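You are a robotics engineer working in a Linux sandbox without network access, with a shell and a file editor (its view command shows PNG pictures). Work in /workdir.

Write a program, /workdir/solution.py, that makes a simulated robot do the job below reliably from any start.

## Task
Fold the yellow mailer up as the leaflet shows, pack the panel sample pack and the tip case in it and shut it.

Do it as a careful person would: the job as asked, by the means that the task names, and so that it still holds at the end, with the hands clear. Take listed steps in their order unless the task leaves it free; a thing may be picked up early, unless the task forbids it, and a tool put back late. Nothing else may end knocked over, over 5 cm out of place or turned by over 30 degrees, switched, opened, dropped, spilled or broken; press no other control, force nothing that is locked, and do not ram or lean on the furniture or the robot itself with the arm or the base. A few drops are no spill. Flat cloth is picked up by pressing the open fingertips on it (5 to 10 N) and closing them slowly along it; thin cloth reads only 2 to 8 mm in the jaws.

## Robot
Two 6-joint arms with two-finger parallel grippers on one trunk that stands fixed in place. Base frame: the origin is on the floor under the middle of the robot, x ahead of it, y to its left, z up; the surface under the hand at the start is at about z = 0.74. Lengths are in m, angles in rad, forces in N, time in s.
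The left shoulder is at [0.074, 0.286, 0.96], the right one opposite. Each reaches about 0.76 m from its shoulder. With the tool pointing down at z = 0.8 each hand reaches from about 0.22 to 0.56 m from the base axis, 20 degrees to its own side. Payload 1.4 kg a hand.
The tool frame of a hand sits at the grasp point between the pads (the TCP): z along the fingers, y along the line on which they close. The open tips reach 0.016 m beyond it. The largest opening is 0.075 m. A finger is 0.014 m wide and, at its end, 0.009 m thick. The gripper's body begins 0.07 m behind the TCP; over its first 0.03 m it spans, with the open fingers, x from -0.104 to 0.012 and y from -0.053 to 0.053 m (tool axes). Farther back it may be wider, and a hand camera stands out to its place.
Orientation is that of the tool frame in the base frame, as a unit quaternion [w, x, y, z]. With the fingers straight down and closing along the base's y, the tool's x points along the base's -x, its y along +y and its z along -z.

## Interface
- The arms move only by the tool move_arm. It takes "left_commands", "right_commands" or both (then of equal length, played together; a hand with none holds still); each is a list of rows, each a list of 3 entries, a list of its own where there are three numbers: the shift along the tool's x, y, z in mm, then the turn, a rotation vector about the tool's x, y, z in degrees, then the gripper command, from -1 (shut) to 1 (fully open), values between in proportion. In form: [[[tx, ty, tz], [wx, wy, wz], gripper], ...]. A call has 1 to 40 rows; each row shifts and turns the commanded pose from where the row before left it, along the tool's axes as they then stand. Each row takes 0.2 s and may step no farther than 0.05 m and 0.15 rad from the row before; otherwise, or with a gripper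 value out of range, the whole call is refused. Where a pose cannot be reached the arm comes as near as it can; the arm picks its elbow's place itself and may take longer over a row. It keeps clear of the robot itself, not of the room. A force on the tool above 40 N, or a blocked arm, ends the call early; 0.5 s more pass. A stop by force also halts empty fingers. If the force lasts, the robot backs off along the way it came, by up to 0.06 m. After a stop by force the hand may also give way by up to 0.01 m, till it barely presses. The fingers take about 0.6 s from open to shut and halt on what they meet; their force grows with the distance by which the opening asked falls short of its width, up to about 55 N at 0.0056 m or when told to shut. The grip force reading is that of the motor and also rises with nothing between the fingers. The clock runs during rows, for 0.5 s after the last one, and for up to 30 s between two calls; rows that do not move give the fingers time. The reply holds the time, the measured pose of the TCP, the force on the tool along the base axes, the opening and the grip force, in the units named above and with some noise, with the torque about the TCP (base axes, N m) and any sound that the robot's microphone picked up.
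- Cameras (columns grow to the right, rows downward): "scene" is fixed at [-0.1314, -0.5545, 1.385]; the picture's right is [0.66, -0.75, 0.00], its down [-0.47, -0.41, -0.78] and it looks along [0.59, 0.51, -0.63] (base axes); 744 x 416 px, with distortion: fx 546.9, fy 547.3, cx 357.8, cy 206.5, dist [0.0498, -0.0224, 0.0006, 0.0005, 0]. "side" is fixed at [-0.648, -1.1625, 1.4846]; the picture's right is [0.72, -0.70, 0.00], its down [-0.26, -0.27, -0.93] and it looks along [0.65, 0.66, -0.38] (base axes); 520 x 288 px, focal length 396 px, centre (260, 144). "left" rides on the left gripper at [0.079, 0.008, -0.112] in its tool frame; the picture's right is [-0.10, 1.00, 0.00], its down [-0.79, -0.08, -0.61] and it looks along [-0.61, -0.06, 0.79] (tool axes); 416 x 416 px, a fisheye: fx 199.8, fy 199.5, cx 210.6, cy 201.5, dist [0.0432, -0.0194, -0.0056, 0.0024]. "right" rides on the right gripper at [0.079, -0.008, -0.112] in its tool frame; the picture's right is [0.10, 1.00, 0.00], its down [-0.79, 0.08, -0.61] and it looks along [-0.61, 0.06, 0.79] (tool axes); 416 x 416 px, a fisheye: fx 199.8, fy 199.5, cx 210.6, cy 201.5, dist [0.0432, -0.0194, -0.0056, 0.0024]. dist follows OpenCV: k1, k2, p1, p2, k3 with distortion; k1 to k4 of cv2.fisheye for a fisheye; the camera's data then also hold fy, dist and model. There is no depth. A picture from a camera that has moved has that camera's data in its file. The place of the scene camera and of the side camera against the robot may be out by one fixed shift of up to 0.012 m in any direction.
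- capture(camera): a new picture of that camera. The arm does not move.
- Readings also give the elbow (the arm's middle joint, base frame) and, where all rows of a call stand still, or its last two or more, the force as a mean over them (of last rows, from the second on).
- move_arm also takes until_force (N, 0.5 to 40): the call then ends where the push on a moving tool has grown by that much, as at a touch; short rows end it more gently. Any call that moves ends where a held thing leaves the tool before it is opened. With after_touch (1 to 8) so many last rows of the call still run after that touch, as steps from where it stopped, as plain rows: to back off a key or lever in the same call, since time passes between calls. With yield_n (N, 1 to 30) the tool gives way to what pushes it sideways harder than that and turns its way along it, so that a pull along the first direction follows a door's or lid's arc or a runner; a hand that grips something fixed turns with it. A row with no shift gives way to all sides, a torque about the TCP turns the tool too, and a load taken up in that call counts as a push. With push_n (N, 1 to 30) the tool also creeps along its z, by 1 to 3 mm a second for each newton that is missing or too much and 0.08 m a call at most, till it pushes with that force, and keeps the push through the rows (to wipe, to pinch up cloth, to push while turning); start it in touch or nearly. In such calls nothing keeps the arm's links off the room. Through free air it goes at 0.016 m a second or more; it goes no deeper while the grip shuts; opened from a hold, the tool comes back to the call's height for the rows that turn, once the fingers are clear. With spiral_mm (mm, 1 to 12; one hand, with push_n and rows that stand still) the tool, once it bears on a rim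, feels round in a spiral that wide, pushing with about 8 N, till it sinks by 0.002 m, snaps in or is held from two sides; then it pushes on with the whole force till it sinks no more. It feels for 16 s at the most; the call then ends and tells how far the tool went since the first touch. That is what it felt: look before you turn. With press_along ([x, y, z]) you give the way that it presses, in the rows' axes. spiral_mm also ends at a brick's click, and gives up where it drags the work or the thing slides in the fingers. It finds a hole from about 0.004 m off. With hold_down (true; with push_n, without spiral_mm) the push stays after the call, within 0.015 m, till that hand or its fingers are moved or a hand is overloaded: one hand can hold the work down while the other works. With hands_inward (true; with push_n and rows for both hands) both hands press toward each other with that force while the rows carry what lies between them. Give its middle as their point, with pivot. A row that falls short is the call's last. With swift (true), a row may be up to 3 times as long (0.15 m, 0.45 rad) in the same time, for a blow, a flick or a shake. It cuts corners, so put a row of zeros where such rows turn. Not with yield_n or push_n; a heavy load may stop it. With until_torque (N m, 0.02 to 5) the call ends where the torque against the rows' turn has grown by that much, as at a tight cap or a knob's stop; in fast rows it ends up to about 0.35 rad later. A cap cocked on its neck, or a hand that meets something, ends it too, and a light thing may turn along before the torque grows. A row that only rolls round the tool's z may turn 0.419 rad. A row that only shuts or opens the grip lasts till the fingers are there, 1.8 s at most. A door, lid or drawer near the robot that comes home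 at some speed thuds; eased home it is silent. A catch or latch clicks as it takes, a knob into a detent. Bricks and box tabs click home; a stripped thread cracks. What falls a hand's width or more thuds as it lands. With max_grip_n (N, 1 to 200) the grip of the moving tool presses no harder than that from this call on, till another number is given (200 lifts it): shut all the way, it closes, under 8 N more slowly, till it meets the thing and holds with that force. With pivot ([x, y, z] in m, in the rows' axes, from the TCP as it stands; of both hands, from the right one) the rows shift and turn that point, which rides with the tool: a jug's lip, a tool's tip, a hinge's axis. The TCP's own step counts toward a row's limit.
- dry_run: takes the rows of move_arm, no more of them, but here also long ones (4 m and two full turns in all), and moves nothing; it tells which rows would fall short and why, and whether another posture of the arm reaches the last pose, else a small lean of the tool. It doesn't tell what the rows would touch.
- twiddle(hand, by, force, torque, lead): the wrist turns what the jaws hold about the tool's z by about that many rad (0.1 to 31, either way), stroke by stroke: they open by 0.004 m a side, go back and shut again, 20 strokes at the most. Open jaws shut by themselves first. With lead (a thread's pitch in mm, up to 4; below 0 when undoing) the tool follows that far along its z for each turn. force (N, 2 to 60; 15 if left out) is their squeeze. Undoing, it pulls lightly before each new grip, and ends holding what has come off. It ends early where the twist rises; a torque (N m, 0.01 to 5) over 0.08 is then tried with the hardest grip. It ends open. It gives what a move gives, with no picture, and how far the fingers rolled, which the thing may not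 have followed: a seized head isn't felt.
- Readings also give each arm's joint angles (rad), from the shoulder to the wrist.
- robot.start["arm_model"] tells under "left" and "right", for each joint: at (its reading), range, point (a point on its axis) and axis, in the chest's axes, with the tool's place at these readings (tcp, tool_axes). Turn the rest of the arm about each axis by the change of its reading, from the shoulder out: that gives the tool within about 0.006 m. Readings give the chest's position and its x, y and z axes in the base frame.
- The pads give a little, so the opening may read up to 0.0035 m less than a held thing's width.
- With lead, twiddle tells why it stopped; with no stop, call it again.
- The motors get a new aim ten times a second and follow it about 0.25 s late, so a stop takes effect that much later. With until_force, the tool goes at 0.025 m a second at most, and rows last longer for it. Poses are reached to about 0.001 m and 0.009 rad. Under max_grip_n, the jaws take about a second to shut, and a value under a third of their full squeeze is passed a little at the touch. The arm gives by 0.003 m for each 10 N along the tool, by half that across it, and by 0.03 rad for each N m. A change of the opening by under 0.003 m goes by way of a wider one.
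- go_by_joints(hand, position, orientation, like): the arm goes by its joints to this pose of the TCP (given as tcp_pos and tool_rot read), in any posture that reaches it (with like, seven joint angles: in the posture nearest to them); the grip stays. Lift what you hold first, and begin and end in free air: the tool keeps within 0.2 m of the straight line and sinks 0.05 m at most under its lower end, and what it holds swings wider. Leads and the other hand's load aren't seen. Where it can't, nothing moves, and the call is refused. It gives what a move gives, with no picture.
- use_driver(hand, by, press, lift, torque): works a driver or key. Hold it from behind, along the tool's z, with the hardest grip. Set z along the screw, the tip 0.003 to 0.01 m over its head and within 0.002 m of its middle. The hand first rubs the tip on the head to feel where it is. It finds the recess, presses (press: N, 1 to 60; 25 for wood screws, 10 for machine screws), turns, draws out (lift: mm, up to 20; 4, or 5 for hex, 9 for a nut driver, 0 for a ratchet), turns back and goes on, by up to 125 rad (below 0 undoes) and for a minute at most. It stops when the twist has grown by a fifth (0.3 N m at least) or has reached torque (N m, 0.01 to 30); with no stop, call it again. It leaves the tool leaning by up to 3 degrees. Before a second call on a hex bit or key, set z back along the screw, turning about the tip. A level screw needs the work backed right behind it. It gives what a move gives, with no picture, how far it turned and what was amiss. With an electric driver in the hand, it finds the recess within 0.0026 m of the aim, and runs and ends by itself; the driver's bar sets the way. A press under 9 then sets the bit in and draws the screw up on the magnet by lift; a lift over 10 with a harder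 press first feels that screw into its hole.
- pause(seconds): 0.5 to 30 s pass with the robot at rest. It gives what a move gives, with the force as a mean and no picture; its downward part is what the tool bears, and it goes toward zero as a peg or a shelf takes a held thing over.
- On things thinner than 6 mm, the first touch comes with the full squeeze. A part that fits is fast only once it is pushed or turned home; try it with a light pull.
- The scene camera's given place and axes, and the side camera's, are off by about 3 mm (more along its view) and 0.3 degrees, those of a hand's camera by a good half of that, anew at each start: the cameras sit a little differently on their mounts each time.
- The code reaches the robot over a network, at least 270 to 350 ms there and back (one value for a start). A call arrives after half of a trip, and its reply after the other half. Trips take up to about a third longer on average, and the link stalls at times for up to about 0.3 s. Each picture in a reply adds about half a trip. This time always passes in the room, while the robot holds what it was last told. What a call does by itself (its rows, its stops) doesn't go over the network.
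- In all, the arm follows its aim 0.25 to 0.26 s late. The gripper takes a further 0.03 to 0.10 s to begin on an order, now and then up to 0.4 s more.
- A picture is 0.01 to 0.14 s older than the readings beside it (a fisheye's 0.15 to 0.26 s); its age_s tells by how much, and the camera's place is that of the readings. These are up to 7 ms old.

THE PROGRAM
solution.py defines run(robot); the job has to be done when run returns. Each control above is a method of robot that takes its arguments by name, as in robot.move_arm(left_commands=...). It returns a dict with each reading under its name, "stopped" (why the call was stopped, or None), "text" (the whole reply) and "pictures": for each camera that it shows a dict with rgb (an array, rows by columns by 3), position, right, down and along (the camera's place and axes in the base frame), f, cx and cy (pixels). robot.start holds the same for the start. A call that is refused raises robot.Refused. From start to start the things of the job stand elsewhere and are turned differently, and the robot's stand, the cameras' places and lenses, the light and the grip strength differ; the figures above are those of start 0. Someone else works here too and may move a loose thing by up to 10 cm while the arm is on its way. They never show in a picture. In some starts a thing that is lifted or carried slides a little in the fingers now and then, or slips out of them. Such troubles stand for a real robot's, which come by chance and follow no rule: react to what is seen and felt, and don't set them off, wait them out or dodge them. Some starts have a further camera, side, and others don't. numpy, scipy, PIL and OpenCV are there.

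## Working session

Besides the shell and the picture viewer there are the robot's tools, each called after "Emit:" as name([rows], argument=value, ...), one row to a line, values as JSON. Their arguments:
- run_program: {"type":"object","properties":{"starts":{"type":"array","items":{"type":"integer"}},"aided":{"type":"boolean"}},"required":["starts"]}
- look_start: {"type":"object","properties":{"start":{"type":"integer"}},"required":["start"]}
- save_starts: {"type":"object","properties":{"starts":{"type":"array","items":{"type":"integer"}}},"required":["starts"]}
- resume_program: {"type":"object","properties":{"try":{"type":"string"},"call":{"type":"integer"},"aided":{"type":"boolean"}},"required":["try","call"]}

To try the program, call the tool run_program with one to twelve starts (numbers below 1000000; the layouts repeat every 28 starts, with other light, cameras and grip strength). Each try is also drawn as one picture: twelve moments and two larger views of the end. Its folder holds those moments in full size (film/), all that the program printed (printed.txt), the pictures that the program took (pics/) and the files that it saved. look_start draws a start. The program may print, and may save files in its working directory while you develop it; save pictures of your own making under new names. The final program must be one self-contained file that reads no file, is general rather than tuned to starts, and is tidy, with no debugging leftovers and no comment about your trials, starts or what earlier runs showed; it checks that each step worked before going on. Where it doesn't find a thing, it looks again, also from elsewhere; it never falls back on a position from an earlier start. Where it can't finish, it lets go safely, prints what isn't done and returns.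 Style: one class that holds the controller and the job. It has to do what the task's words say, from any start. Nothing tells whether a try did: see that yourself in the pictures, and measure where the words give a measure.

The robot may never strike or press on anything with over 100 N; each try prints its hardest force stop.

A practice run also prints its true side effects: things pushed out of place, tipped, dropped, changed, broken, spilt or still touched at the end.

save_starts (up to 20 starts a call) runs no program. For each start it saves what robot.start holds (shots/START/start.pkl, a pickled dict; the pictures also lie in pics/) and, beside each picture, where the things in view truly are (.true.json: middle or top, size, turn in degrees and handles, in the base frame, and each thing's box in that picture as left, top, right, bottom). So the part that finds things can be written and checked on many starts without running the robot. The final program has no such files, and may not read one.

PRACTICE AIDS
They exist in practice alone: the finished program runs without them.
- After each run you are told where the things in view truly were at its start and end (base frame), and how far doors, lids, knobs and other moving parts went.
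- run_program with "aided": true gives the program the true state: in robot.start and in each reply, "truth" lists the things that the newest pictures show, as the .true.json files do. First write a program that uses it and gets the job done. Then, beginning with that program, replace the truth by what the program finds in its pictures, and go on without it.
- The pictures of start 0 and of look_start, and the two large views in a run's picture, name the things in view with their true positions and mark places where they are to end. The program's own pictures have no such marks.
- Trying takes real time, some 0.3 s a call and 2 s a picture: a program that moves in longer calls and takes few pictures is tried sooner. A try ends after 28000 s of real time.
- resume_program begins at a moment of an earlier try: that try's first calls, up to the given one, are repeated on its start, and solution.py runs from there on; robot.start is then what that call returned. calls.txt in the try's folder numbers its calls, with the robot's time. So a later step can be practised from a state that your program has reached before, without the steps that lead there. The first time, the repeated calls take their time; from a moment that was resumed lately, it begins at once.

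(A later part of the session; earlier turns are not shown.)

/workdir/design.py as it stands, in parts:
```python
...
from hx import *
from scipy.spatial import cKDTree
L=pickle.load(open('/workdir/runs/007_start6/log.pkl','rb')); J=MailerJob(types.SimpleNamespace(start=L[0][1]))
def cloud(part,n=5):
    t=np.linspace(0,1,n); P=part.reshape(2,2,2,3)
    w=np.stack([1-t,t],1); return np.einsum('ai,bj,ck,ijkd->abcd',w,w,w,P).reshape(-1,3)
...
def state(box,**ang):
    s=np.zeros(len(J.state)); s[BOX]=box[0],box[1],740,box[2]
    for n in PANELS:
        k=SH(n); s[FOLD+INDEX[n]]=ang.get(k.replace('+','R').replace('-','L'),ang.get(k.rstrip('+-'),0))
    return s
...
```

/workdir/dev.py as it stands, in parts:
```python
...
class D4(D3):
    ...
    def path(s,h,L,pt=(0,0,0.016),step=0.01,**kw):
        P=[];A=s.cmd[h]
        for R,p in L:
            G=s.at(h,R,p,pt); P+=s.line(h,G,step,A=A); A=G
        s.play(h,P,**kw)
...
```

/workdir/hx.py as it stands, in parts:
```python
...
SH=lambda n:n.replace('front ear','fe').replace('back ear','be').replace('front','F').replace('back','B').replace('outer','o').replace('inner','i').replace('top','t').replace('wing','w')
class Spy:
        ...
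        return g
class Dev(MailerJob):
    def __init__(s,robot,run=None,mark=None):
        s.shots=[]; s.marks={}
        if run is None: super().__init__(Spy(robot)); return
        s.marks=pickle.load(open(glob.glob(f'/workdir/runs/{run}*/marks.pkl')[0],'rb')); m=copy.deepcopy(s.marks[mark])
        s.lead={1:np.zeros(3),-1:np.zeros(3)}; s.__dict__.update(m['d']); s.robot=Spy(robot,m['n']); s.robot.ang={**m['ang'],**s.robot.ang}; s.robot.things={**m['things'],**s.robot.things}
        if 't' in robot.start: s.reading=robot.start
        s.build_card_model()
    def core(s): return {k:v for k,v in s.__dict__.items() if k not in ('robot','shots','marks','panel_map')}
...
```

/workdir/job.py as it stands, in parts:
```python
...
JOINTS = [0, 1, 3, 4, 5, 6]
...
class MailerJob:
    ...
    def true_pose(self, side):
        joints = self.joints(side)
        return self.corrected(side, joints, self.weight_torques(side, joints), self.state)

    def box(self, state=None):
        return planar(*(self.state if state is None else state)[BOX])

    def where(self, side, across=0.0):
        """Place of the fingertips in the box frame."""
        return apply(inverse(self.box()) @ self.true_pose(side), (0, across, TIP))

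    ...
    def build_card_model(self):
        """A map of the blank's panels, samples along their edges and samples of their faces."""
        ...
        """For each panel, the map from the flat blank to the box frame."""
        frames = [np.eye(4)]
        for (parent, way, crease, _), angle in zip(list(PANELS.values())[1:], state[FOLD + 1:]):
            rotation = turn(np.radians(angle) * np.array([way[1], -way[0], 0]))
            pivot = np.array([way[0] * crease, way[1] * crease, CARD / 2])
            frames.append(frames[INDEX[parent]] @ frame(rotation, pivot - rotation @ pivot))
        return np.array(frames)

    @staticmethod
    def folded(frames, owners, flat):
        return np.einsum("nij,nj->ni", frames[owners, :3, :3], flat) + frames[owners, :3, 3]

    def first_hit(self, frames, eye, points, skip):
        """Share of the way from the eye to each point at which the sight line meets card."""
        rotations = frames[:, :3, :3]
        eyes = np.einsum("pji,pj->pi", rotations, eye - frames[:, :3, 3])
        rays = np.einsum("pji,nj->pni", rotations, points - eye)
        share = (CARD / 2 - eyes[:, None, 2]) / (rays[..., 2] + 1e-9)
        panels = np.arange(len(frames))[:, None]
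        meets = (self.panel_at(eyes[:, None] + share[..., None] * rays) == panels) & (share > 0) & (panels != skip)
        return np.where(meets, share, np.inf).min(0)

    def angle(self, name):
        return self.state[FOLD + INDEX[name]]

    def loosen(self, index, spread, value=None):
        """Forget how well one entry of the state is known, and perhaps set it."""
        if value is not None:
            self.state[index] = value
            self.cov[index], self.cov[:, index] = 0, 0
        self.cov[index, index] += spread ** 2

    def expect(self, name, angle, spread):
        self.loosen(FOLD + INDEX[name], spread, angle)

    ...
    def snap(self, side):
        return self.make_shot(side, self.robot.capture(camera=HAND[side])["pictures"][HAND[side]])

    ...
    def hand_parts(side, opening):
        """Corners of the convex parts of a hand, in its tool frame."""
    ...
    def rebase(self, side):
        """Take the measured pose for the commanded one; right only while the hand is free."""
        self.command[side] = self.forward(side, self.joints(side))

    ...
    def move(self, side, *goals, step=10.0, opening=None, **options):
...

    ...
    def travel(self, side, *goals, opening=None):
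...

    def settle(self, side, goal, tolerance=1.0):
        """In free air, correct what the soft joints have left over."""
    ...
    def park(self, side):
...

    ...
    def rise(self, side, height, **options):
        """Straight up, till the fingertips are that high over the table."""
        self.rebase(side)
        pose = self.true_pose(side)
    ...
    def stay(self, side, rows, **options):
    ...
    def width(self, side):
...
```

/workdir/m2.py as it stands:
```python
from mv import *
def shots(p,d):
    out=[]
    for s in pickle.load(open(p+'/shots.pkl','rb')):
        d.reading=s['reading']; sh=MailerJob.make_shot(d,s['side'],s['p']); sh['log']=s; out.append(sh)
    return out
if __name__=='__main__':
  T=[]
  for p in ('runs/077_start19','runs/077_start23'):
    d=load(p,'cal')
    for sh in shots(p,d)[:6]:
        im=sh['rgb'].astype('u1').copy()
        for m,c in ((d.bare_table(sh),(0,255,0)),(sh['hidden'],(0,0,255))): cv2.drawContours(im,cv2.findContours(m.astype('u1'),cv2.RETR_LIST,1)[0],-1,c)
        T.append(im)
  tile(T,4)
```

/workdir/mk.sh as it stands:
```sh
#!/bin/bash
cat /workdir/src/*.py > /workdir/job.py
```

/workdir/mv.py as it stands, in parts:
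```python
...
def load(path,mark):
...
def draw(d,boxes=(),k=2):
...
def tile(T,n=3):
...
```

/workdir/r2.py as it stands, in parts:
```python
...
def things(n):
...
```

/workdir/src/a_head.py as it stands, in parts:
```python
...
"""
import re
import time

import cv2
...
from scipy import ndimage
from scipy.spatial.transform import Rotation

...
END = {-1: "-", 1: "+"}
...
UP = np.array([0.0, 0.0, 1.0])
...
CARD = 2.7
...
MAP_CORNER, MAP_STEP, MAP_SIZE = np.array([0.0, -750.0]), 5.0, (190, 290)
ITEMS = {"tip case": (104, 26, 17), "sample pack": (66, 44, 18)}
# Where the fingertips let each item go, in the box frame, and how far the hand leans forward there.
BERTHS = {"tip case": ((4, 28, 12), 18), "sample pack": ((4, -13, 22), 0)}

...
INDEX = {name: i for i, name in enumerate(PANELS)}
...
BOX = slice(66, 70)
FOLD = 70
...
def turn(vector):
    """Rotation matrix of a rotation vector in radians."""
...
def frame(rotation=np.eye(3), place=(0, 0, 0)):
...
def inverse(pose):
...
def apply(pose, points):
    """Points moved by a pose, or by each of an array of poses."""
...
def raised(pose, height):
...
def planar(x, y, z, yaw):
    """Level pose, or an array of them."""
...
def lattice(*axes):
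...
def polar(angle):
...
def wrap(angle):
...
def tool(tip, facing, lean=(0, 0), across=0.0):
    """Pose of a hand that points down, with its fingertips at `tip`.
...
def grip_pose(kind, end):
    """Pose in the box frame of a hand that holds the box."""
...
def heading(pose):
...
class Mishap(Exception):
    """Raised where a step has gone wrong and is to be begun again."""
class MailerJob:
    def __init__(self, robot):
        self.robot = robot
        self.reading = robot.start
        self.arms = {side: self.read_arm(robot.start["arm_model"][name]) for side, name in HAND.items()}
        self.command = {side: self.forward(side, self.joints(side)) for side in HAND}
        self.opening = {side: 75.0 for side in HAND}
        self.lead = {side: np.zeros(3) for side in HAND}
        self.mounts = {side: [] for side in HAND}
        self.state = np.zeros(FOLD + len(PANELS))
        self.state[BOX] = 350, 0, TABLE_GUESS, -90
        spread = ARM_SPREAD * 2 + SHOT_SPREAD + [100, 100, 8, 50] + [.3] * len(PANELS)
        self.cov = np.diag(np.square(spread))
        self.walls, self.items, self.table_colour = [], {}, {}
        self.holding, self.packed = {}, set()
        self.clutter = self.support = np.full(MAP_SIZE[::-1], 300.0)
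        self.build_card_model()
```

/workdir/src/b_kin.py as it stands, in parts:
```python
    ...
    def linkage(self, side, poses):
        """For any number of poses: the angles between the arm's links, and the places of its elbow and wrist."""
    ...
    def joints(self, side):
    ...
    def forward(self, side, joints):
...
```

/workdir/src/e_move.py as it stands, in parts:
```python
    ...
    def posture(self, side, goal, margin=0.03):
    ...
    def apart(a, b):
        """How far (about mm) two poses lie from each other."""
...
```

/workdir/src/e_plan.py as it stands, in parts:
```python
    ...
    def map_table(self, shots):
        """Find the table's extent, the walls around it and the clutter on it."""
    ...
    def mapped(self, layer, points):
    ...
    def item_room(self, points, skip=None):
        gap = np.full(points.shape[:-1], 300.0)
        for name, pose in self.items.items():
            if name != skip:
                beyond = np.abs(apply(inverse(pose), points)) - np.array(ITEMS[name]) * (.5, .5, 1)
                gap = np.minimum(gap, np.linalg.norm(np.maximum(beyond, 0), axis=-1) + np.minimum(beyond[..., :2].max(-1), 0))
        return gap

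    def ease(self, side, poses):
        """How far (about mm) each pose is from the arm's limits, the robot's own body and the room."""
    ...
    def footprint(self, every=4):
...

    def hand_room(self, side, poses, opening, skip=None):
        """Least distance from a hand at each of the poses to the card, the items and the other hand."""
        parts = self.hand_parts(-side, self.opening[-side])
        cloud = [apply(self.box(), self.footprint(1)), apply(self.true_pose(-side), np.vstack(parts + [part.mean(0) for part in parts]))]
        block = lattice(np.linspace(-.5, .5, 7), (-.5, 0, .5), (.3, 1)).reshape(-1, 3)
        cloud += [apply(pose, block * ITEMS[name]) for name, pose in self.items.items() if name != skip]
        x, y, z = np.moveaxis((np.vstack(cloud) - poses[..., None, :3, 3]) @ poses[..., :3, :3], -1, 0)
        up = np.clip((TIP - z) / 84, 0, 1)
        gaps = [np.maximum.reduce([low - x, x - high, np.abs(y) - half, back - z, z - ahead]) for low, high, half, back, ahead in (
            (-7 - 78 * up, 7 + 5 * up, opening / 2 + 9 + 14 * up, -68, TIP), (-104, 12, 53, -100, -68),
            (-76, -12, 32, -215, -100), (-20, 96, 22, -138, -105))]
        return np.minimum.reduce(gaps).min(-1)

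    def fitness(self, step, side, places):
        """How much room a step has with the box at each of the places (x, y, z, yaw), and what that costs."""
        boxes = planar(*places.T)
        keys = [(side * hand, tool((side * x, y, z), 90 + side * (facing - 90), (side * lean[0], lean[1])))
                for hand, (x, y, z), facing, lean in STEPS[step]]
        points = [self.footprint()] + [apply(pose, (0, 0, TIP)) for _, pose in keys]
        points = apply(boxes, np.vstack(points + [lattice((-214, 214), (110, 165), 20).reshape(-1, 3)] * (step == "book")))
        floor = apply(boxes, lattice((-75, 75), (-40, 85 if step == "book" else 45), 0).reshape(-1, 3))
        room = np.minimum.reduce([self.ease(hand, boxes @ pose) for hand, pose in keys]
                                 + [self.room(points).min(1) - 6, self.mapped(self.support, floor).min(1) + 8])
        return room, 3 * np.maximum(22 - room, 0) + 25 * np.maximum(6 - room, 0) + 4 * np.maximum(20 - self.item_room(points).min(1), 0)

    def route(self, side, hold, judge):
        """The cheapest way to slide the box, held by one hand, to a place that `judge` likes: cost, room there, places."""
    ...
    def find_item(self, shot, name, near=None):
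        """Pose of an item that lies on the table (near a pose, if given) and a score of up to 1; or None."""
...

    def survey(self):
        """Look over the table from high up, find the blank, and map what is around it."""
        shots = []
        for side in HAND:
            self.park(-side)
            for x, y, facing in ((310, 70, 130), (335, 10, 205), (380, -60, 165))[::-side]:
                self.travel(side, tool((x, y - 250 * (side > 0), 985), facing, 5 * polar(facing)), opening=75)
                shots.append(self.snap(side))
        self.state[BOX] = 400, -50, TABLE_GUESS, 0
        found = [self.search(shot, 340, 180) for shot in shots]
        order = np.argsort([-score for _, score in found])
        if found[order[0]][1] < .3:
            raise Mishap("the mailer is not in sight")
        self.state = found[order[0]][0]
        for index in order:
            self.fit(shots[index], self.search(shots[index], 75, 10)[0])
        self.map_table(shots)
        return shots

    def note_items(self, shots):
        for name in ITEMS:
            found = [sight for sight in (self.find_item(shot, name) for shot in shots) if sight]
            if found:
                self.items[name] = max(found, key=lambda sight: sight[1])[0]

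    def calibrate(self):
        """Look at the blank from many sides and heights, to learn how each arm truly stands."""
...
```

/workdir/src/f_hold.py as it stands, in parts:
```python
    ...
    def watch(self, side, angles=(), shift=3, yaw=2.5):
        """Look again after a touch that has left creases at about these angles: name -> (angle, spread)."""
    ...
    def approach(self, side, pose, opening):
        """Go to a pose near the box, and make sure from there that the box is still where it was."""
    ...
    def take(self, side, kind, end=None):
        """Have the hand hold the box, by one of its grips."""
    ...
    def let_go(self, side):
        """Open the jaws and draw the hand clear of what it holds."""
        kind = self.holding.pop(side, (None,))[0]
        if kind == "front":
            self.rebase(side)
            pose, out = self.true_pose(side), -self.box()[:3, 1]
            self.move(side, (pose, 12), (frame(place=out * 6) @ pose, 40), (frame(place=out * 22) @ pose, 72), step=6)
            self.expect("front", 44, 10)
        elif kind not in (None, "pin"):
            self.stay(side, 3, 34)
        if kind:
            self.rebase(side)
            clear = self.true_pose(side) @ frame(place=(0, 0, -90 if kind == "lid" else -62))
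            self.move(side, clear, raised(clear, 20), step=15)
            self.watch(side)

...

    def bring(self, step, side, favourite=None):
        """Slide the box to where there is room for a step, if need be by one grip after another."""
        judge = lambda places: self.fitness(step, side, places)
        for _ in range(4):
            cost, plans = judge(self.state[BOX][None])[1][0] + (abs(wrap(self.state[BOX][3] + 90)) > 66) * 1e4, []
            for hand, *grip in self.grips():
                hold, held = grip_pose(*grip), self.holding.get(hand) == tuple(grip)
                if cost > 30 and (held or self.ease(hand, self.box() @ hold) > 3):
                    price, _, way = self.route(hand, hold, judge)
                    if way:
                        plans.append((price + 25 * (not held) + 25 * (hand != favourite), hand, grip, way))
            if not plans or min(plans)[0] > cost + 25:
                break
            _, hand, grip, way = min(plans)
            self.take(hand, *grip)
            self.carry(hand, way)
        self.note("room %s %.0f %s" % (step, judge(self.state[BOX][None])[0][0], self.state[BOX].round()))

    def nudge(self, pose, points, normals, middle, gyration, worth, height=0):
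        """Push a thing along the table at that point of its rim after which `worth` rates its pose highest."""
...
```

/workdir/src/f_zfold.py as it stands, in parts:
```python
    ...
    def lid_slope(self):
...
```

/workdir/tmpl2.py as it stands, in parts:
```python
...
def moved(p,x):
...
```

```bash
cd /workdir && rm -rf .git && cat > src/g_pack.py <<'EOF'

    # ------------------------------------------------------------------ the items

    @staticmethod
    def item_grips(name, plain):
        """Poses of a hand that takes an item, in the item's frame, and how awkward they are. Plain ones fit into the box."""
        reach = ITEMS[name][0] / 2 - 14
        ways = (lattice((0, 180), 0, (10, 18, 26), 0) if plain else
                lattice((0, 180), reach * np.array([0, -.4, .4, 1]), np.arange(-15, 46, 7.5), (-14, -7, 0, 7, 14))).reshape(-1, 4)
        return (np.array([planar(0, 0, 0, flip) @ tool((offset, 0, 7), 0, (lean, across)) for flip, offset, lean, across in ways]),
                np.abs(ways[:, 1:]) @ (.15, .08, .5))

    def best_grip(self, name, plain):
        """The best way to take an item where it lies: room, hand and grip."""
        grips, awkward = self.item_grips(name, plain)
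        poses, choices = self.items[name] @ grips, []
        for side in HAND:
            room = np.minimum.reduce([self.ease(side, poses), self.ease(side, raised(poses, 50)) + 6,
                                      2 * self.hand_room(side, poses, ITEMS[name][1] + 20, name) + 2])
            best = np.argmax(np.minimum(room, 22) - awkward - 20 * (room < 2))
            choices.append((min(room[best], 22) - awkward[best] - 20 * (room[best] < 2), side, room[best], grips[best]))
        _, side, room, grip = max(choices)
        return room, side, grip

    def spot_merit(self, name, poses, busy):
        """How well an item would lie at each pose: out of the way, on the table and easy to take."""
        outline = apply(poses, lattice((-.5, 0, .5), (-.5, .5), 0).reshape(-1, 3) * ITEMS[name])
        merit = np.minimum.reduce([self.mapped(busy, outline) - 15, self.mapped(self.support, outline) - 5,
                                   self.room(outline) - 8, self.item_room(outline, name) - 22]).min(-1)
        likely = merit > -60
        reach = [self.ease(side, poses[likely] @ grip) for side in HAND for grip in self.item_grips(name, True)[0]]
        merit[likely] = np.minimum(merit[likely], 2 * np.max(reach, 0) - 16)
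        return merit

    def distances(self, points):
        """A map of the distance to the nearest of some points."""
        free = np.ones(MAP_SIZE[::-1], bool)
        cells = np.clip(np.rint((points.reshape(-1, 3)[:, :2] - MAP_CORNER) / MAP_STEP), 0, np.array(MAP_SIZE) - 1).astype(int)
        free[cells[:, 1], cells[:, 0]] = False
        taken = ndimage.binary_closing(~free, iterations=4) | ~free
        return (ndimage.distance_transform_edt(~taken) - ndimage.distance_transform_edt(taken)) * MAP_STEP

    def work_area(self):
        """Points of the table that the blank will sweep while it is being folded."""
        items, state, self.items = self.items, self.state.copy(), {}
        routes = [self.route(side, grip_pose("front", end), lambda places: self.fitness("book", 1, places))
                  for side in HAND for end in HAND if self.ease(side, self.box() @ grip_pose("front", end)) > 3]
        places = [state[BOX], *min(routes, key=lambda route: route[0], default=(0, 0, []))[2]]
        points, place = [apply(planar(*place), self.footprint(1)) for place in places], places[-1]
        grid = lattice(np.arange(255, 480, 15), np.arange(-400, 140, 20), place[2], np.arange(-130, -49, 10)).reshape(-1, 4)
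        for step, side in (("book", 1), ("ears", -1), ("ears", 1), ("roll", 1), ("roll", -1)):
            place = grid[np.argmin(self.fitness(step, side, grid)[1] + .15 * np.linalg.norm(wrap(grid - place) * (1, 1, 0, 2), axis=1))]
            flaps = lattice(np.arange(-235, 236, 15), np.arange(-70, 71, 14), 0).reshape(-1, 3)
            points.append(apply(planar(*place), self.footprint(1) if step == "book" else flaps))
            self.state[FOLD + INDEX["back"]] = 62
        self.items, self.state = items, state
        return np.vstack(points)

    def find_items(self):
        """Look over the whole table for items whose place is not known."""
        for side, pose in self.viewpoints():
            if set(ITEMS) <= set(self.items) | self.packed:
                return
            self.park(-side)
            self.travel(side, pose, 75)
            self.note_items([self.snap(side)])
        if not set(ITEMS) <= set(self.items) | self.packed:
            raise Mishap("an item is not in sight")

    def sight_item(self, side, name):
        """Correct an item's place from a new picture. Gives how far it was off."""
        before = self.items.pop(name)
        found = self.find_item(self.snap(side), name, before)
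        if not found:
            raise Mishap(f"the {name} is not where it was")
        self.items[name] = found[0] @ planar(0, 0, 0, 180 * (abs(wrap(heading(found[0]) - heading(before))) > 90))
        return self.apart(before, self.items[name])

    def pick(self, name, side, grip):
        self.park(-side)
        self.let_go(side)
        self.travel(side, raised(self.items[name] @ grip @ frame(place=(0, 0, -50)), 20), min(ITEMS[name][1] + 26, 75))
        if self.sight_item(side, name) > 30:
            raise Mishap(f"the {name} has moved")
        goal = self.items[name] @ grip
        self.move(side, raised(goal, 25), goal)
        self.settle(side, goal, 1.5)
        self.stay(side, 7, 0, max_grip_n=30)
        self.holding[side] = name, goal
        self.note("picked", side)
        if self.holds(side):
            self.move(side, raised(goal, 45))
        if not self.holds(side):
            raise Mishap(f"the {HAND[side]} hand missed the {name}")

    def holds(self, side):
        return -7 < self.width(side) - ITEMS[self.holding[side][0]][1] < 5

    def set_down(self, side, goal, back, spread):
        """Lower the item in hand to a pose, open the jaws by `spread` and draw them back."""
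        name = self.holding[side][0]
        self.move(side, goal @ frame(place=(0, 0, -20)), step=12)
        self.settle(side, goal @ frame(place=(0, 0, -20)), 1.5)
        self.move(side, goal, step=6)
        self.note("down", side)
        del self.holding[side]
        self.stay(side, 4, ITEMS[name][1] + spread, max_grip_n=200)
        self.rebase(side)
        self.move(side, self.true_pose(side) @ frame(place=(0, 0, -back)), step=15)

    def stage(self, name, busy):
        """If an item is in the way or hard to take, put it somewhere better. Tells whether it was moved."""
        self.find_items()
        merit = self.spot_merit(name, self.items[name][None], busy)[0]
        if merit >= 0 and self.best_grip(name, True)[0] > 3:
            return False
        room, side, grip = self.best_grip(name, False)
        if room < 3:
            self.rake(name)
            return True
        places = lattice(np.arange(200, 620, 15), np.arange(-480, 320, 15), self.state[BOX][2], np.arange(0, 360, 20)).reshape(-1, 4)
        spots = planar(*places[self.mapped(busy, places) > -20].T)
        spots = spots[(self.mapped(self.support, spots[:, :3, 3]) > 15) & (self.ease(side, spots @ grip) > 6)]
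        merits = np.minimum(self.spot_merit(name, spots, busy), 25) - np.linalg.norm(spots[:, :3, 3] - self.items[name][:3, 3], axis=1) / 50
        for index in np.argsort(-merits)[:200]:
            if merits[index] > min(merit, -10) + 5 and self.hand_room(side, spots[index] @ grip, ITEMS[name][1] + 16, name) > 4:
                self.note("stage %s %.0f -> %.0f" % (name, merit, merits[index]))
                self.pick(name, side, grip)
                self.travel(side, raised(spots[index] @ grip, 50))
                self.items[name] = spots[index]
                self.set_down(side, raised(spots[index] @ grip, 1), 60, 16)
                self.sight_item(side, name)
                return True
        return False

    def rake(self, name):
        """Push an item that cannot be taken to where it can."""
        size, (grips, awkward) = np.array(ITEMS[name]), self.item_grips(name, False)
        rim = np.vstack([lattice(np.linspace(-.8, .8, 5), (-1, 1), 0).reshape(-1, 3), [(-1, 0, 0), (1, 0, 0)]])
        worth = lambda poses: np.max([np.minimum(self.ease(side, poses[:, None] @ grips), 25) - awkward for side in HAND], (0, 2))
        side = self.nudge(self.items[name], rim * size / 2, np.trunc(rim), (0, 0, 0), np.hypot(*size[:2]) / 3.5, worth, size[2])
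        self.sight_item(side, name)

    def clear_table(self):
        """Put the items where the folding will not disturb them."""
        self.find_items()
        busy = self.distances(self.work_area())
        for _ in range(3):
            if not any([self.stage(name, busy) for name in sorted(ITEMS, key=lambda name: self.items[name][0, 3])]):
                break
        self.cleared = True

    def inside(self, name):
        """Whether an item lies on the box's floor, within its walls."""
        corners = apply(inverse(self.box()) @ self.items[name], lattice((-.5, .5), (-.5, .5), 0).reshape(-1, 3) * ITEMS[name])
        return bool((np.abs(corners[:, :2]) < (86, 59)).all())

    def pack(self, name):
        self.find_items()
        if self.inside(name):
            return self.packed.add(name)
        self.bring("pack", self.best_grip(name, True)[1])
        for side in HAND:
            self.park(side)
        room, side, grip = self.best_grip(name, True)
        if room < 3 and self.stage(name, self.distances(apply(self.box(), self.footprint(1))) - 70):
            return
        tip, tilt = BERTHS[name]
        berths = frame(turn((np.radians(tilt), 0, 0)), tip) @ planar(0, 0, -7, (0, 180)) @ grip
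        berth = berths[np.argmax(np.minimum(*[self.ease(side, self.box() @ berths @ frame(place=(0, 0, -back))) for back in (0, 90)]))]
        self.pick(name, side, grip)
        self.rise(side, 100)
        self.approach(side, self.box() @ berth @ frame(place=(0, 0, -92)), 0)
        if not self.holds(side):
            raise Mishap(f"the {name} has slipped out")
        self.items[name] = self.box() @ planar(tip[0], tip[1], CARD, 0)
        self.set_down(side, self.box() @ berth, 105, 8)
        self.stay(side, 3, 75)
        self.watch(side)
        self.sight_item(side, name)
        self.note("packed %s" % (inverse(self.box()) @ self.items[name])[:2, 3].round())
        if self.inside(name):
            self.packed.add(name)
EOF
cat > src/z_tail.py <<'EOF'

    # ------------------------------------------------------------------ the job

    def explore(self):
        shots = self.survey()
        shots += self.calibrate()
        self.note_items(shots)
        self.map_table(shots)
        self.explored = True

    def recover(self):
        """After a mishap, get both hands clear and see how things stand."""
        for side in sorted(HAND, key=lambda side: side in self.holding):
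            if side not in self.holding and self.where(side)[2] < 215:
                self.holding[side] = "card" if self.opening[side] < self.width(side) - 1 else "pin", side
            for action in (self.let_go, self.park):
                with contextlib.suppress(Mishap):
                    action(side)

    def steps(self):
        """The job: what each step is called, whether it is done, and how to do it."""
        bent = lambda name, angle: lambda: self.angle(name) > angle
        yield "finding the mailer", lambda: self.explored, self.explore
        yield "clearing the table", lambda: self.cleared, self.clear_table
        yield "raising the front wall", bent("front", 35), self.raise_front
        yield "folding the back wall", bent("back", 52), self.crease_back
        yield "folding the front wall", bent("front", 70), self.crease_front
        for side in (-1, 1):
            for wall in ("back", "front"):
                yield f"folding the {HAND[side]} {wall} ear", bent(f"{wall} ear{END[side]}", 76), partial(self.fold_ear, side, wall)
        for side in (1, -1):
            yield f"rolling the {HAND[side]} wall", partial(self.rolled, side), partial(self.roll_side, side)
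        for name in ITEMS:
            yield f"packing the {name}", partial(self.packed.__contains__, name), partial(self.pack, name)
        yield "folding the right wing", bent("wing+", 88), partial(self.fold_wing, 1)
        yield "folding the tuck flap", bent("tuck", 45), self.fold_tuck
        yield "folding the left wing", bent("wing-", 88), partial(self.fold_wing, -1)
        yield "shutting the lid", lambda: self.lid_slope() < 12, self.shut_lid

    def achieve(self, what, done, action, tries=7):
        """Work at a step till it is seen to be done."""
        for _ in range(tries):
            if done():
                return True
            try:
                action()
            except Mishap as mishap:
                print(f"While {what}: {mishap}.")
                self.recover()
        return done()

    def run(self):
        steps = list(self.steps())
        while steps and self.achieve(*steps[0]):
            steps.pop(0)
        self.recover()
        print("Not done: " + ", ".join(step[0] for step in steps) if steps else "The mailer is folded, packed and shut.")


def run(robot):
    MailerJob(robot).run()
EOF
python3 - <<'EOF'
p='src/a_head.py'; s=open(p).read()
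s=s.replace("import re\nimport time\n","import contextlib\nimport re\nfrom functools import partial\n")
s=s.replace("self.holding, self.packed = {}, set()\n","self.holding, self.packed = {}, set()\n        self.explored = self.cleared = False\n")
s=s.replace('((4, 28, 12), 18)','((4, 28, 15), 18)')
open(p,'w').write(s)
p='src/e_plan.py'; s=open(p).read()
a=s.index("    def survey(self):"); b=s.index("        self.state[BOX] = 400, -50")
s=s[:a]+'''    @staticmethod
    def viewpoints():
        return [(side, tool((x, y - 250 * (side > 0), 985), facing, 5 * polar(facing))) for side in HAND
                for x, y, facing in ((310, 70, 130), (335, 10, 205), (380, -60, 165))[::-side]]

    def survey(self):
        """Look over the table from high up, find the blank, and map what is around it."""
        shots = []
        for side, pose in self.viewpoints():
            self.park(-side)
            self.travel(side, pose, 75)
            shots.append(self.snap(side))
'''+s[b:]
s=s.replace('''        for name in ITEMS:
            found = [sight''','''        for name in set(ITEMS) - set(self.items) - self.packed:
            found = [sight''')
s=s.replace('''        cloud += [apply(pose, block * ITEMS[name]) for name, pose in self.items.items() if name != skip]''','''        held = self.holding.get(side, (None,))[0]
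        cloud += [apply(pose, block * ITEMS[name]) for name, pose in self.items.items() if name not in (skip, held)]''')
s=s.replace('''(-76, -12, 32, -215, -100), (-20, 96, 22, -138, -105))]''','''(-76, -12, 32, -215, -100), (-20, 96, 22, -138, -105), *[(-56, 56, 24, -15, 35)] * (held in ITEMS))]''')
s=s.replace('''        for name, pose in self.items.items():
            if name != skip:''','''        for name, pose in self.items.items():
            if name != skip and name not in self.packed:''')
open(p,'w').write(s)
p='src/f_hold.py'; s=open(p).read()
s=s.replace('''        kind = self.holding.pop(side, (None,))[0]
        if kind == "front":''','''        if self.holding.get(side, (None,))[0] in ITEMS and self.holds(side):
            self.rise(side, 110)
            self.travel(side, raised(self.holding[side][1], 50))
            return self.set_down(side, raised(self.holding[side][1], 1), 60, 16)
        kind = self.holding.pop(side, (None,))[0]
        if kind in ITEMS:
            self.items.pop(kind, None)
            self.stay(side, 3, 75, max_grip_n=200)
        elif kind == "front":''')
open(p,'w').write(s)

p='hx.py'; s=open(p).read()
a=s.index("class Dev(")
s=s[:a]+'''LOG=open('log.txt','w',buffering=1) if os.path.basename(os.path.dirname(os.getcwd()))=='runs' else sys.stdout
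def print(*a): LOG.write(' '.join(map(str,a))+'\\n')
import job,builtins,traceback,time
job.print=lambda *a:(print('!!',*a),builtins.print(str(a[0])[:120]))
class Dev(MailerJob):
    oracle=0; quiet=0
    def __init__(s,robot,run=None,mark=None):
        s.shots=[]; s.marks={}; s.gauge=np.zeros(4)
        if run is None: super().__init__(Spy(robot)); return
        s.marks=pickle.load(open(f'/workdir/runs/{run}/marks.pkl','rb')); m=copy.deepcopy(s.marks[mark]); s.marks={k:v for k,v in s.marks.items() if v['n']<=m['n']}
        s.__dict__.update(m['d']); s.robot=Spy(robot,m['n']); s.robot.ang={**m['ang'],**s.robot.ang}; s.robot.things={**m['things'],**s.robot.things}
        if 't' in robot.start: s.reading=robot.start
        s.build_card_model()
    def core(s): return {k:v for k,v in s.__dict__.items() if k not in ('robot','shots','marks','panel_map','oracle','quiet')}
    def mark(s,name):
        d=s.core(); d['reading']={k:v for k,v in s.reading.items() if k!='pictures'}
        s.marks[name]=copy.deepcopy(dict(d=d,n=s.robot.n,ang=s.robot.ang,things=s.robot.things)); print(f'== {name} call {s.robot.n} t {s.reading["t"]:.0f}'); pickle.dump(s.marks,open('marks.pkl','wb'))
    def save(s): pickle.dump(s.marks,open('marks.pkl','wb')); pickle.dump(s.shots,open('shots.pkl','wb'))
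    def make_shot(s,side,p):
        s.shots.append(dict(side=side,p=p,reading={k:v for k,v in s.reading.items() if k not in('pictures','truth')},state=s.state.copy(),cov=s.cov.copy(),ang=dict(s.robot.ang),fresh=set(s.robot.fresh),things=dict(s.robot.things),n=s.robot.n,arms=s.arms,mounts=copy.deepcopy(s.mounts),holding=dict(s.holding),items=dict(s.items),gauge=s.gauge,by=[f.name for f in traceback.extract_stack()[-7:-2]]))
        return super().make_shot(side,p)
    def truebox(s):
        t=s.robot.things['yellow mailer']; return np.array([t['centre'][0]*1000,t['centre'][1]*1000,740,t['yaw']])
    def tell(s,tag='',side=None,across=0):
        o=f'{tag} #{s.robot.n}'
        if side:
            z=(inverse(s.box())@s.true_pose(side))[:3,2]; f=lambda v:','.join('%.0f'%(x+0.) for x in np.round(v)+0.)
            o+=f" {f(s.where(side,across))} ln{f(np.degrees(np.arctan2(-z[:2],-z[2])))} F{f(s.box()[:3,:3].T@np.array(s.reading[HAND[side]+'_ft_force']))}"
        if 'yellow mailer' in s.robot.things:
            b=s.truebox(); d=b-s.state[BOX]-s.gauge; d[3]=wrap(d[3]); d[:2]=s.box()[:2,:2].T@d[:2]; tl=s.robot.things['yellow mailer']['tilt']
            if np.abs(d[[0,1,3]]).max()>2.5 or tl>1: o+=' dB%.0f,%.0f,%.0f'%tuple(d[[0,1,3]])+(f' tilt{tl}' if tl>1 else '')
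            o+=' '+' '.join(f'{SH(k).replace(" ","")}={v:.0f}' for k,v in s.robot.ang.items() if abs(v-getattr(s,'told',{}).get(k,0))>=2)
            s.told={k:v if abs(v-getattr(s,'told',{}).get(k,0))>=2 else getattr(s,'told',{}).get(k,0) for k,v in s.robot.ang.items()}
        print(o)
    def note(s,tag='',side=None,across=0):
        if side: tag+=' w%.1f g%.0f'%(s.width(side),s.reading[HAND[side]+'_grasp_force'])
        if side and not s.quiet: s.robot.capture(camera='scene')
        s.tell(tag,side,across)
    def look(s,side):
        if not s.oracle: return super().look(side)
        s.snap(side); s.truth(); s.shots[-1].update(ang=dict(s.robot.ang),things=dict(s.robot.things),fresh=s.shots[-1]['fresh']|s.robot.fresh); return 1
    def truth(s):
        "set the estimate from the truth"
        s.robot.capture(camera='scene'); b=s.truebox()-s.gauge; b[3]=s.state[BOX][3]+wrap(b[3]-s.state[BOX][3])
        for i,sp in ((0,.7),(1,.7),(3,.5)): s.loosen(BOX.start+i,sp,b[i])
        for n,a in s.robot.ang.items(): s.expect(n,a,1)
    def explore(s):
        super().explore()
        if 'yellow mailer' in s.robot.things:
            s.robot.capture(camera='scene'); s.gauge=s.truebox()-s.state[BOX]; s.gauge[3]=wrap(s.gauge[3]); print('gauge',s.gauge,'box',s.state[BOX],{k:v[:2,3] for k,v in s.items.items()})
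    def achieve(s,what,done,action,tries=None):
        key=''.join(w[0] for w in what.split() if w!='the')+{'left':'','right':''}.get('','')
        if s.past:
            if key==s.past: s.past=None
            else: return True
        s.mark(key); c=[0]
        def act():
            c[0]+=1
            if c[0]>1: s.mark(key+str(c[0]))
            action(); s.tell(' end')
        ok=super().achieve(what,done,act,s.tries.get(key,s.tries['']))
        s.summary+=f' {key}:{c[0]}'
        return ok and key!=s.until
    def go(s,start=None,until=None,tries=3,**more):
        s.past=start and start.rstrip('0123456789'); s.until=until; s.tries={'':tries,'rfw':6,**more}; s.summary=''
        try: s.run()
        except Exception: builtins.print(traceback.format_exc()[-600:]); print(traceback.format_exc())
        finally: s.mark('end'); s.save(); builtins.print(s.summary)
'''
s=s.replace("builtins.print(str(a[0])[:120])","builtins.print(str(a[0])[:90])")
open(p,'w').write(s)
EOF
./mk.sh && python3 -c "
from hx import *
print([''.join(w[0] for w in x[0].split() if w!='the') for x in MailerJob.steps(MailerJob.__new__(MailerJob)) ])" 2>&1 | tail -3; pip list 2>/dev/null | grep -i "flake\|lint"
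```

```text
    yield f"packing the {name}", partial(self.packed.__contains__, name), partial(self.pack, name)
                                         ^^^^^^^^^^^
AttributeError: 'MailerJob' object has no attribute 'packed'. Did you mean: 'pack'?
```

```bash
cd /workdir && cat > mock.py <<'EOF'
"dry run of the whole job with perfect moves: mock.py RUNDIR MARK [start] [until]"
from hx import *
class Mock:
    def __init__(s,d): s.d=d; s.n=0; s.things={}; s.ang={}; s.pose={k:d.forward(k,d.joints(k)) for k in HAND}
    def move_arm(s,left_commands=None,right_commands=None,**kw):
        d=s.d; side=-1 if left_commands else 1; r=dict(d.reading); r['stopped']=None; r={k:v for k,v in r.items() if 'reach' not in k}; s.n+=1; worst=0
        q=d.joints(side); s.pose[side]=d.command[side]
        rows=left_commands or right_commands
        for t,w,g in rows:
            assert np.linalg.norm(t)<=50 and np.radians(np.linalg.norm(w))<=.15,(t,w)
        q,miss=d.posture(side,d.command[side],0)
        if miss>2: r['out of reach']=1; print('  short',side,round(miss),[f.name for f in traceback.extract_stack()[-6:-2]])
        full=np.array(r[HAND[side]+'_joint angles'],float); full[JOINTS]=q; r[HAND[side]+'_joint angles']=full
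        st=[f for f in traceback.extract_stack()]; names=[f.name for f in st]
        h=d.holding.get(side,(None,))[0]; w=2.7
        if 'grip_wall' in names or h=='wall': w=9
        if 'lever_front' in names: w=55
        if 'pick' in names: w=ITEMS[s.item][1]
        if h in ITEMS: w=ITEMS[h][1]
        r[HAND[side]+'_gripper_width']=max(d.opening[side],w)/1000; return r
    def pause(s,seconds): return s.d.reading
class M(Dev):
    def look(s,side): return 1
    def sight_item(s,side,name): return 0
    def pick(s,name,*a): s.robot.item=name; super().pick(name,*a)
    def nudge(s,*a):
        print('nudge',super().nudge(*a)); raise SystemExit
    def note(s,tag='',side=None,*a):
        if not side: print('   ',tag,'cpu%.0f'%time.process_time())
    def mark(s,n): print(n,end=' ')
    def tell(s,*a): pass
    def save(s): pass
    def carry(s,side,way): print('    carry',side,s.holding[side],way[-1].round()); super().carry(side,way)
if __name__=='__main__':
    m=pickle.load(open(f'runs/{sys.argv[1]}/marks.pkl','rb'))[sys.argv[2]]; d=M.__new__(M); d.__dict__.update(dict(holding={},packed=set(),explored=True,cleared=False)); d.__dict__.update(m['d']); d.build_card_model(); d.robot=Mock(d)
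    d.go(*sys.argv[3:])
EOF
python3 - <<'EOF'
import sys; sys.path.insert(0,'/workdir')
from m2 import *
p='runs/077_start23'; d=load(p,'cal'); d.table_colour={}; d.items={}; d.packed=set(); d.holding={}; S=shots(p,d); d.map_table(S); d.note_items(S); d.map_table(S)
m=pickle.load(open(p+'/marks.pkl','rb')); m['cal']['d'].update({k:getattr(d,k) for k in ('table_colour','items','walls','clutter','support')}); pickle.dump(m,open(p+'/marks.pkl','wb'))
EOF
time python3 mock.py 077_start23 cal 2>&1 | tail -50
```

```text
Traceback (most recent call last):
  File "/workdir/hx.py", line 95, in go
    try: s.run()
         ~~~~~^^
  File "/workdir/job.py", line 1713, in run
    while steps and self.achieve(*steps[0]):
                    ~~~~~~~~~~~~^^^^^^^^^^^
  File "/workdir/hx.py", line 85, in achieve
    s.mark(key); c=[0]
    ~~~~~~^^^^^
  File "/workdir/mock.py", line 30, in mark
    def mark(s,n): print(n,end=' ')
                   ~~~~~^^^^^^^^^^^
TypeError: print() got an unexpected keyword argument 'end'

Traceback (most recent call last):
  File "/workdir/hx.py", line 95, in go
    try: s.run()
         ~~~~~^^
  File "/workdir/job.py", line 1713, in run
    while steps and self.achieve(*steps[0]):
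                    ~~~~~~~~~~~~^^^^^^^^^^^
  File "/workdir/hx.py", line 85, in achieve
    s.mark(key); c=[0]
    ~~~~~~^^^^^
  File "/workdir/mock.py", line 30, in mark
    def mark(s,n): print(n,end=' ')
                   ~~~~~^^^^^^^^^^^
TypeError: print() got an unexpected keyword argument 'end'

Traceback (most recent call last):
  File "/workdir/mock.py", line 36, in <module>
    d.go(*sys.argv[3:])
    ~~~~^^^^^^^^^^^^^^^
  File "/workdir/hx.py", line 97, in go
    finally: s.mark('end'); s.save(); builtins.print(s.summary)
             ~~~~~~^^^^^^^
  File "/workdir/mock.py", line 30, in mark
    def mark(s,n): print(n,end=' ')
                   ~~~~~^^^^^^^^^^^
TypeError: print() got an unexpected keyword argument 'end'
real	0m0.624s
user	0m0.822s
sys	0m0.055s
```

```bash
cd /workdir && wc -l src/* | tail -12 | tr '\n' ' '; sed -i "s/def mark(s,n): print(n,end=' ')/def mark(s,n): LOG.write(n+' ')/" mock.py && time python3 mock.py 077_start23 cal 2>&1 | tail -60 | cut -c1-150
```

```text
  192 src/a_head.py   105 src/b_kin.py    77 src/c_card.py   186 src/d_cam.py   165 src/e_move.py   229 src/e_plan.py   225 src/f_hold.py   297 src/f_zfold.py   183 src/g_pack.py    61 src/z_tail.py  1720 total fm ct     stage tip case -114 -> -8 cpu7
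    stage sample pack -47 -> -13 cpu8
    stage sample pack -4 -> -4 cpu8
    stage tip case -4 -> 3 cpu9
    stage sample pack -4 -> -4 cpu10
rfw rfw2 rfw3 fbw     carry 1 ('front', -1) [ 306. -119.  742.  -58.]
    carry 1 ('front', 1) [ 321. -118.  742.  -78.]
    room book -1 [ 321. -118.  742.  -78.] cpu46
ffw     carry -1 ('front', -1) [ 321. -118.  742.  -68.]
    room front 24 [ 321. -118.  742.  -68.] cpu56
flbe     carry 1 ('upright front', 1) [ 336. -218.  742.  -98.]
    room ears 20 [ 336. -218.  742.  -98.] cpu68
flfe frbe     carry -1 ('upright front', -1) [351.   2. 742. -88.]
    room ears 16 [351.   2. 742. -88.] cpu86
frfe rrw     carry -1 ('upright front', -1) [366.   2. 742. -88.]
    room roll 15 [366.   2. 742. -88.] cpu103
rlw     carry 1 ('wall', 1) [ 471. -138.  742.  -68.]
    room roll 26 [ 471. -138.  742.  -68.] cpu110
ptc     room pack 33 [ 471. -138.  742.  -68.] cpu110
!! While packing the tip case: no place to push at is in reach.
While packing the tip case: no place to push at is in reach.
ptc2     room pack 33 [ 471. -138.  742.  -68.] cpu114
!! While packing the tip case: no place to push at is in reach.
While packing the tip case: no place to push at is in reach.
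ptc3     room pack 33 [ 471. -138.  742.  -68.] cpu116
!! While packing the tip case: no place to push at is in reach.
While packing the tip case: no place to push at is in reach.
!! Not done: packing the tip case, packing the sample pack, folding the right wing, folding the tuck flap, folding the left wing, shutting the lid
Not done: packing the tip case, packing the sample pack, folding the right wing, folding t
end  fm:0 ct:1 rfw:3 fbw:1 ffw:1 flbe:1 flfe:1 frbe:1 frfe:1 rrw:1 rlw:1 ptc:3
real	2m1.312s
user	0m34.120s
sys	1m25.411s
```

```bash
cd /workdir && cat >> mock.py <<'EOF'
    from mv import draw,tile
    T=[]
    for st,it in d.hist: d.state,d.items=st,it; T.append(draw(d))
    tile(T[:12],4)
EOF
sed -i "s/    def mark(s,n): LOG.write(n+' ')/    hist=[]\n    def mark(s,n):\n        LOG.write(n+' ')\n        if n in ('ct','rfw','ffw','flfe','frfe','rlw','ptc','psp','ftf','flw','sl','end'): s.hist.append((s.state.copy(),dict(s.items)))/" mock.py
sed -i 's/if merits\[index\] > min(merit, -10) + 5 and/if merits[index] > min(merit + 6, 10 * self.best_grip(name, True)[0] - 50) and/' src/g_pack.py
python3 - <<'EOF'
p='/workdir/src/g_pack.py'; s=open(p).read()
s=s.replace('''        merit = self.spot_merit(name, self.items[name][None], busy)[0]
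        if merit >= 0 and self.best_grip(name, True)[0] > 3:
            return False
''','''        merit = self.spot_merit(name, self.items[name][None], busy)[0] - 40 * (self.best_grip(name, True)[0] < 3)
        if merit >= 0:
            return False
''').replace("min(merit + 6, 10 * self.best_grip(name, True)[0] - 50)","merit + 6")
open(p,'w').write(s)
EOF
./mk.sh; export MALLOC_TRIM_THRESHOLD_=1000000000 MALLOC_MMAP_THRESHOLD_=1000000000 OPENBLAS_NUM_THREADS=1; time python3 mock.py 077_start23 cal ct rlw 2>&1 | tail -60 | cut -c1-150 | head -8
```

```text
ct     stage tip case -114 -> -8 cpu14
    stage sample pack -47 -> -13 cpu15
    stage tip case -4 -> 3 cpu16
rfw rfw2 rfw3 fbw     carry 1 ('front', -1) [ 306. -119.  742.  -58.]
    carry 1 ('front', 1) [ 321. -118.  742.  -78.]
    room book -1 [ 321. -118.  742.  -78.] cpu34
ffw     carry -1 ('front', -1) [ 321. -118.  742.  -68.]
    room front 24 [ 321. -118.  742.  -68.] cpu37
real	0m47.257s
user	0m27.793s
sys	0m18.509s
```

View /workdir/v/a.png

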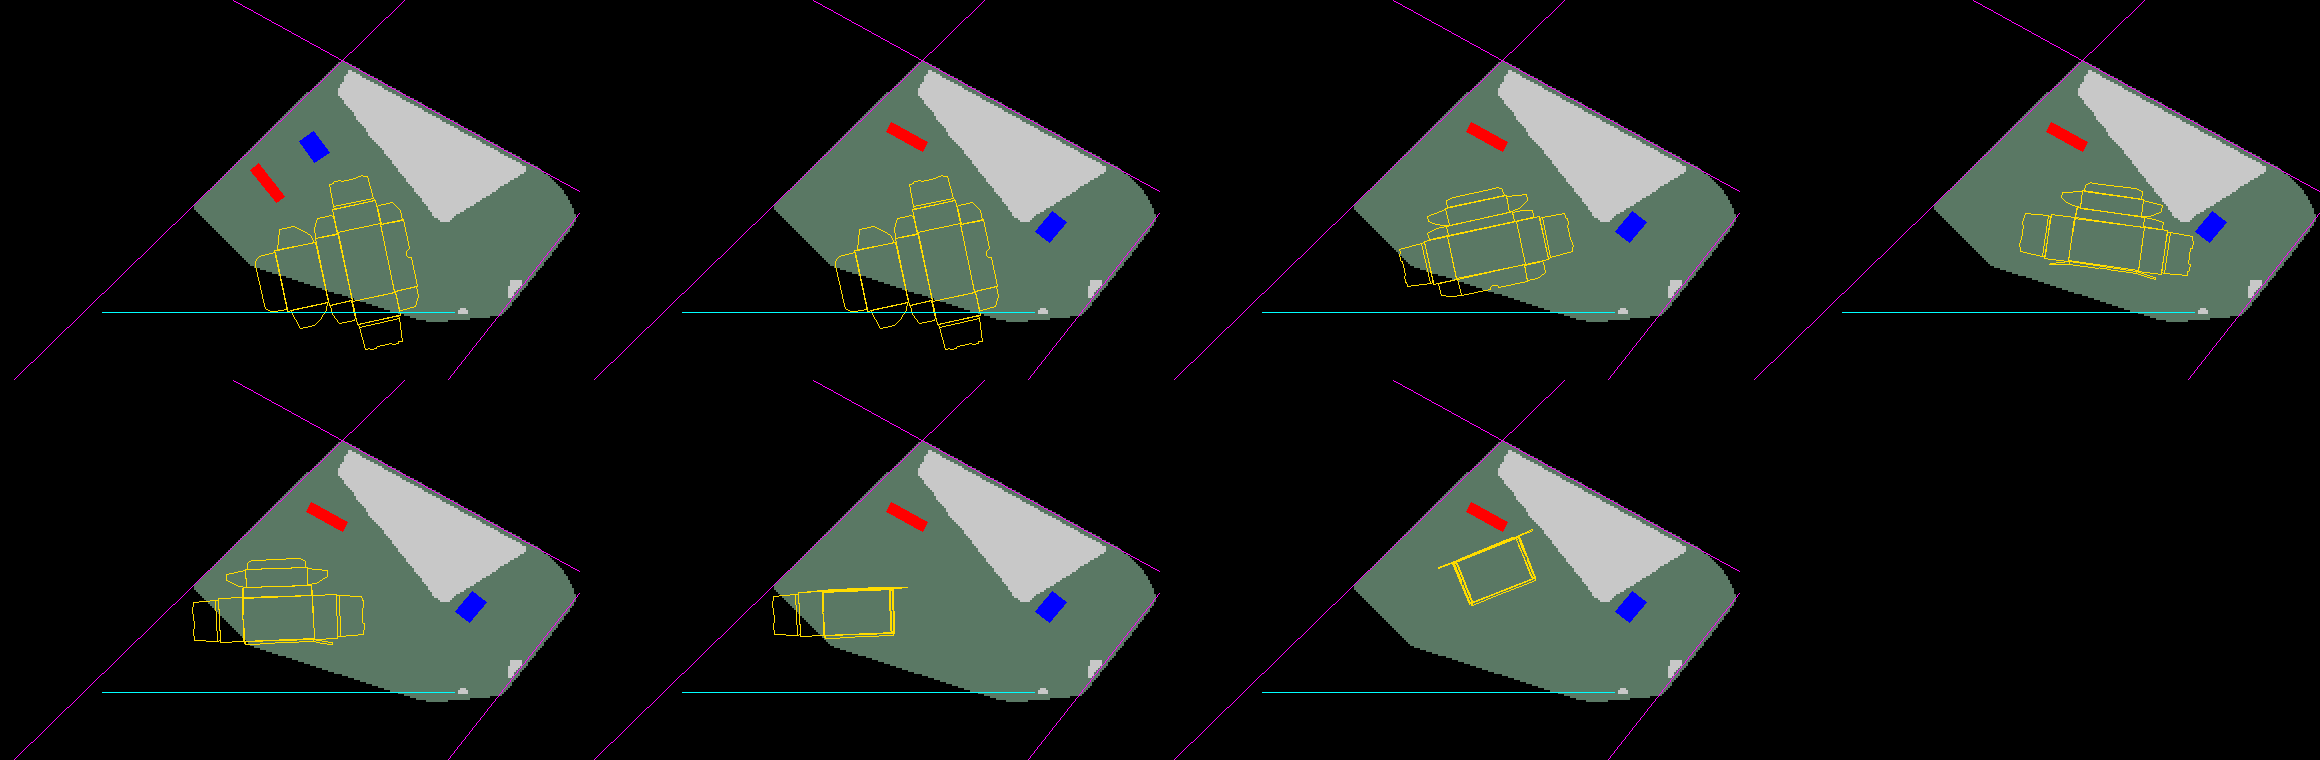

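```bash
cd /workdir && python3 - <<'EOF'
p='src/e_plan.py'; s=open(p).read()
s=s.replace('def hand_room(self, side, poses, opening, skip=None):','def hand_room(self, side, poses, opening, *skip):')
s=s.replace('''        cloud = [apply(self.box(), self.footprint(1)), apply(self.true_pose(-side), np.vstack(parts + [part.mean(0) for part in parts]))]
''','''        cloud = [apply(self.true_pose(-side), np.vstack(parts + [part.mean(0) for part in parts]))]
        if "mailer" in skip:
            cloud[0] += 1e3
        else:
            cloud.append(apply(self.box(), self.footprint(1)))
''').replace("if name not in (skip, held)]","if name not in (*skip, held)]")
s=s.replace("def fitness(self, step, side, places):","def fitness(self, step, side, places, avoid=None):")
s=s.replace('''        return room, 3 * np.maximum(22 - room''','''        if avoid is not None:
            room = np.minimum(room, cKDTree(avoid).query(points, distance_upper_bound=90)[0].min(1).clip(0, 90) / 2 - 20)
        return room, 3 * np.maximum(22 - room''')
open(p,'w').write(s)
p='src/a_head.py'; s=open(p).read()
s=s.replace("from scipy.spatial.transform","from scipy.spatial import cKDTree\nfrom scipy.spatial.transform")
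open(p,'w').write(s)
p='src/f_hold.py'; s=open(p).read()
s=s.replace("def bring(self, step, side, favourite=None):","def bring(self, step, side, favourite=None, avoid=None):").replace("self.fitness(step, side, places)","self.fitness(step, side, places, avoid)")
open(p,'w').write(s)
p='src/g_pack.py'; s=open(p).read()
s=s.replace("def best_grip(self, name, plain):","def best_grip(self, name, plain, *skip):").replace("ITEMS[name][1] + 20, name) + 2","ITEMS[name][1] + 20, name, *skip) + 2")
s=s.replace('''        self.bring("pack", self.best_grip(name, True)[1])
''','''        room, side, grip = self.best_grip(name, True, "mailer")
        if room < 3:
            room, side, grip = self.best_grip(name, False, "mailer")
        pose = self.items[name] @ grip
        hand = apply(pose, np.vstack(self.hand_parts(side, 60)))
        self.bring("pack", side, avoid=np.vstack([hand, np.linspace(*self.linkage(side, pose)[1:], 6) - 30 * UP]))
''')
open(p,'w').write(s)
EOF
./mk.sh; export MALLOC_TRIM_THRESHOLD_=1000000000 MALLOC_MMAP_THRESHOLD_=1000000000 OPENBLAS_NUM_THREADS=1; time python3 mock.py 077_start23 cal 2>&1 | tail -n +17 | cut -c1-150
cat > solution.py <<'EOF'
import sys; sys.path.insert(0,'/workdir')
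from hx import *
def run(robot):
  d=Dev(robot); d.oracle=1; d.go()
EOF
```

```text
ptc     carry 1 ('wall', 1) [ 411.  -18.  742. -108.]
    room pack 23 [ 411.  -18.  742. -108.] cpu54
    packed [ 4. 28.] cpu54
psp     room pack 25 [ 411.  -18.  742. -108.] cpu54
    packed [  4. -13.] cpu55
frw     room wing 27 [ 411.  -18.  742. -108.] cpu55
ftf     carry -1 ('wall', -1) [411. -78. 742. -58.]
    room tuck 25 [411. -78. 742. -58.] cpu56
flw     room wing 22 [411. -78. 742. -58.] cpu57
sl     carry 1 ('wall', 1) [411. -78. 742. -88.]
    room shut 22 [411. -78. 742. -88.] cpu58
!! The mailer is folded, packed and shut.
The mailer is folded, packed and shut.
end  fm:0 ct:1 rfw:3 fbw:1 ffw:1 flbe:1 flfe:1 frbe:1 frfe:1 rrw:1 rlw:1 ptc:1 psp:1 frw:1 ftf:1 flw:1 sl:1
real	1m1.637s
user	0m34.948s
sys	0m24.155s
```

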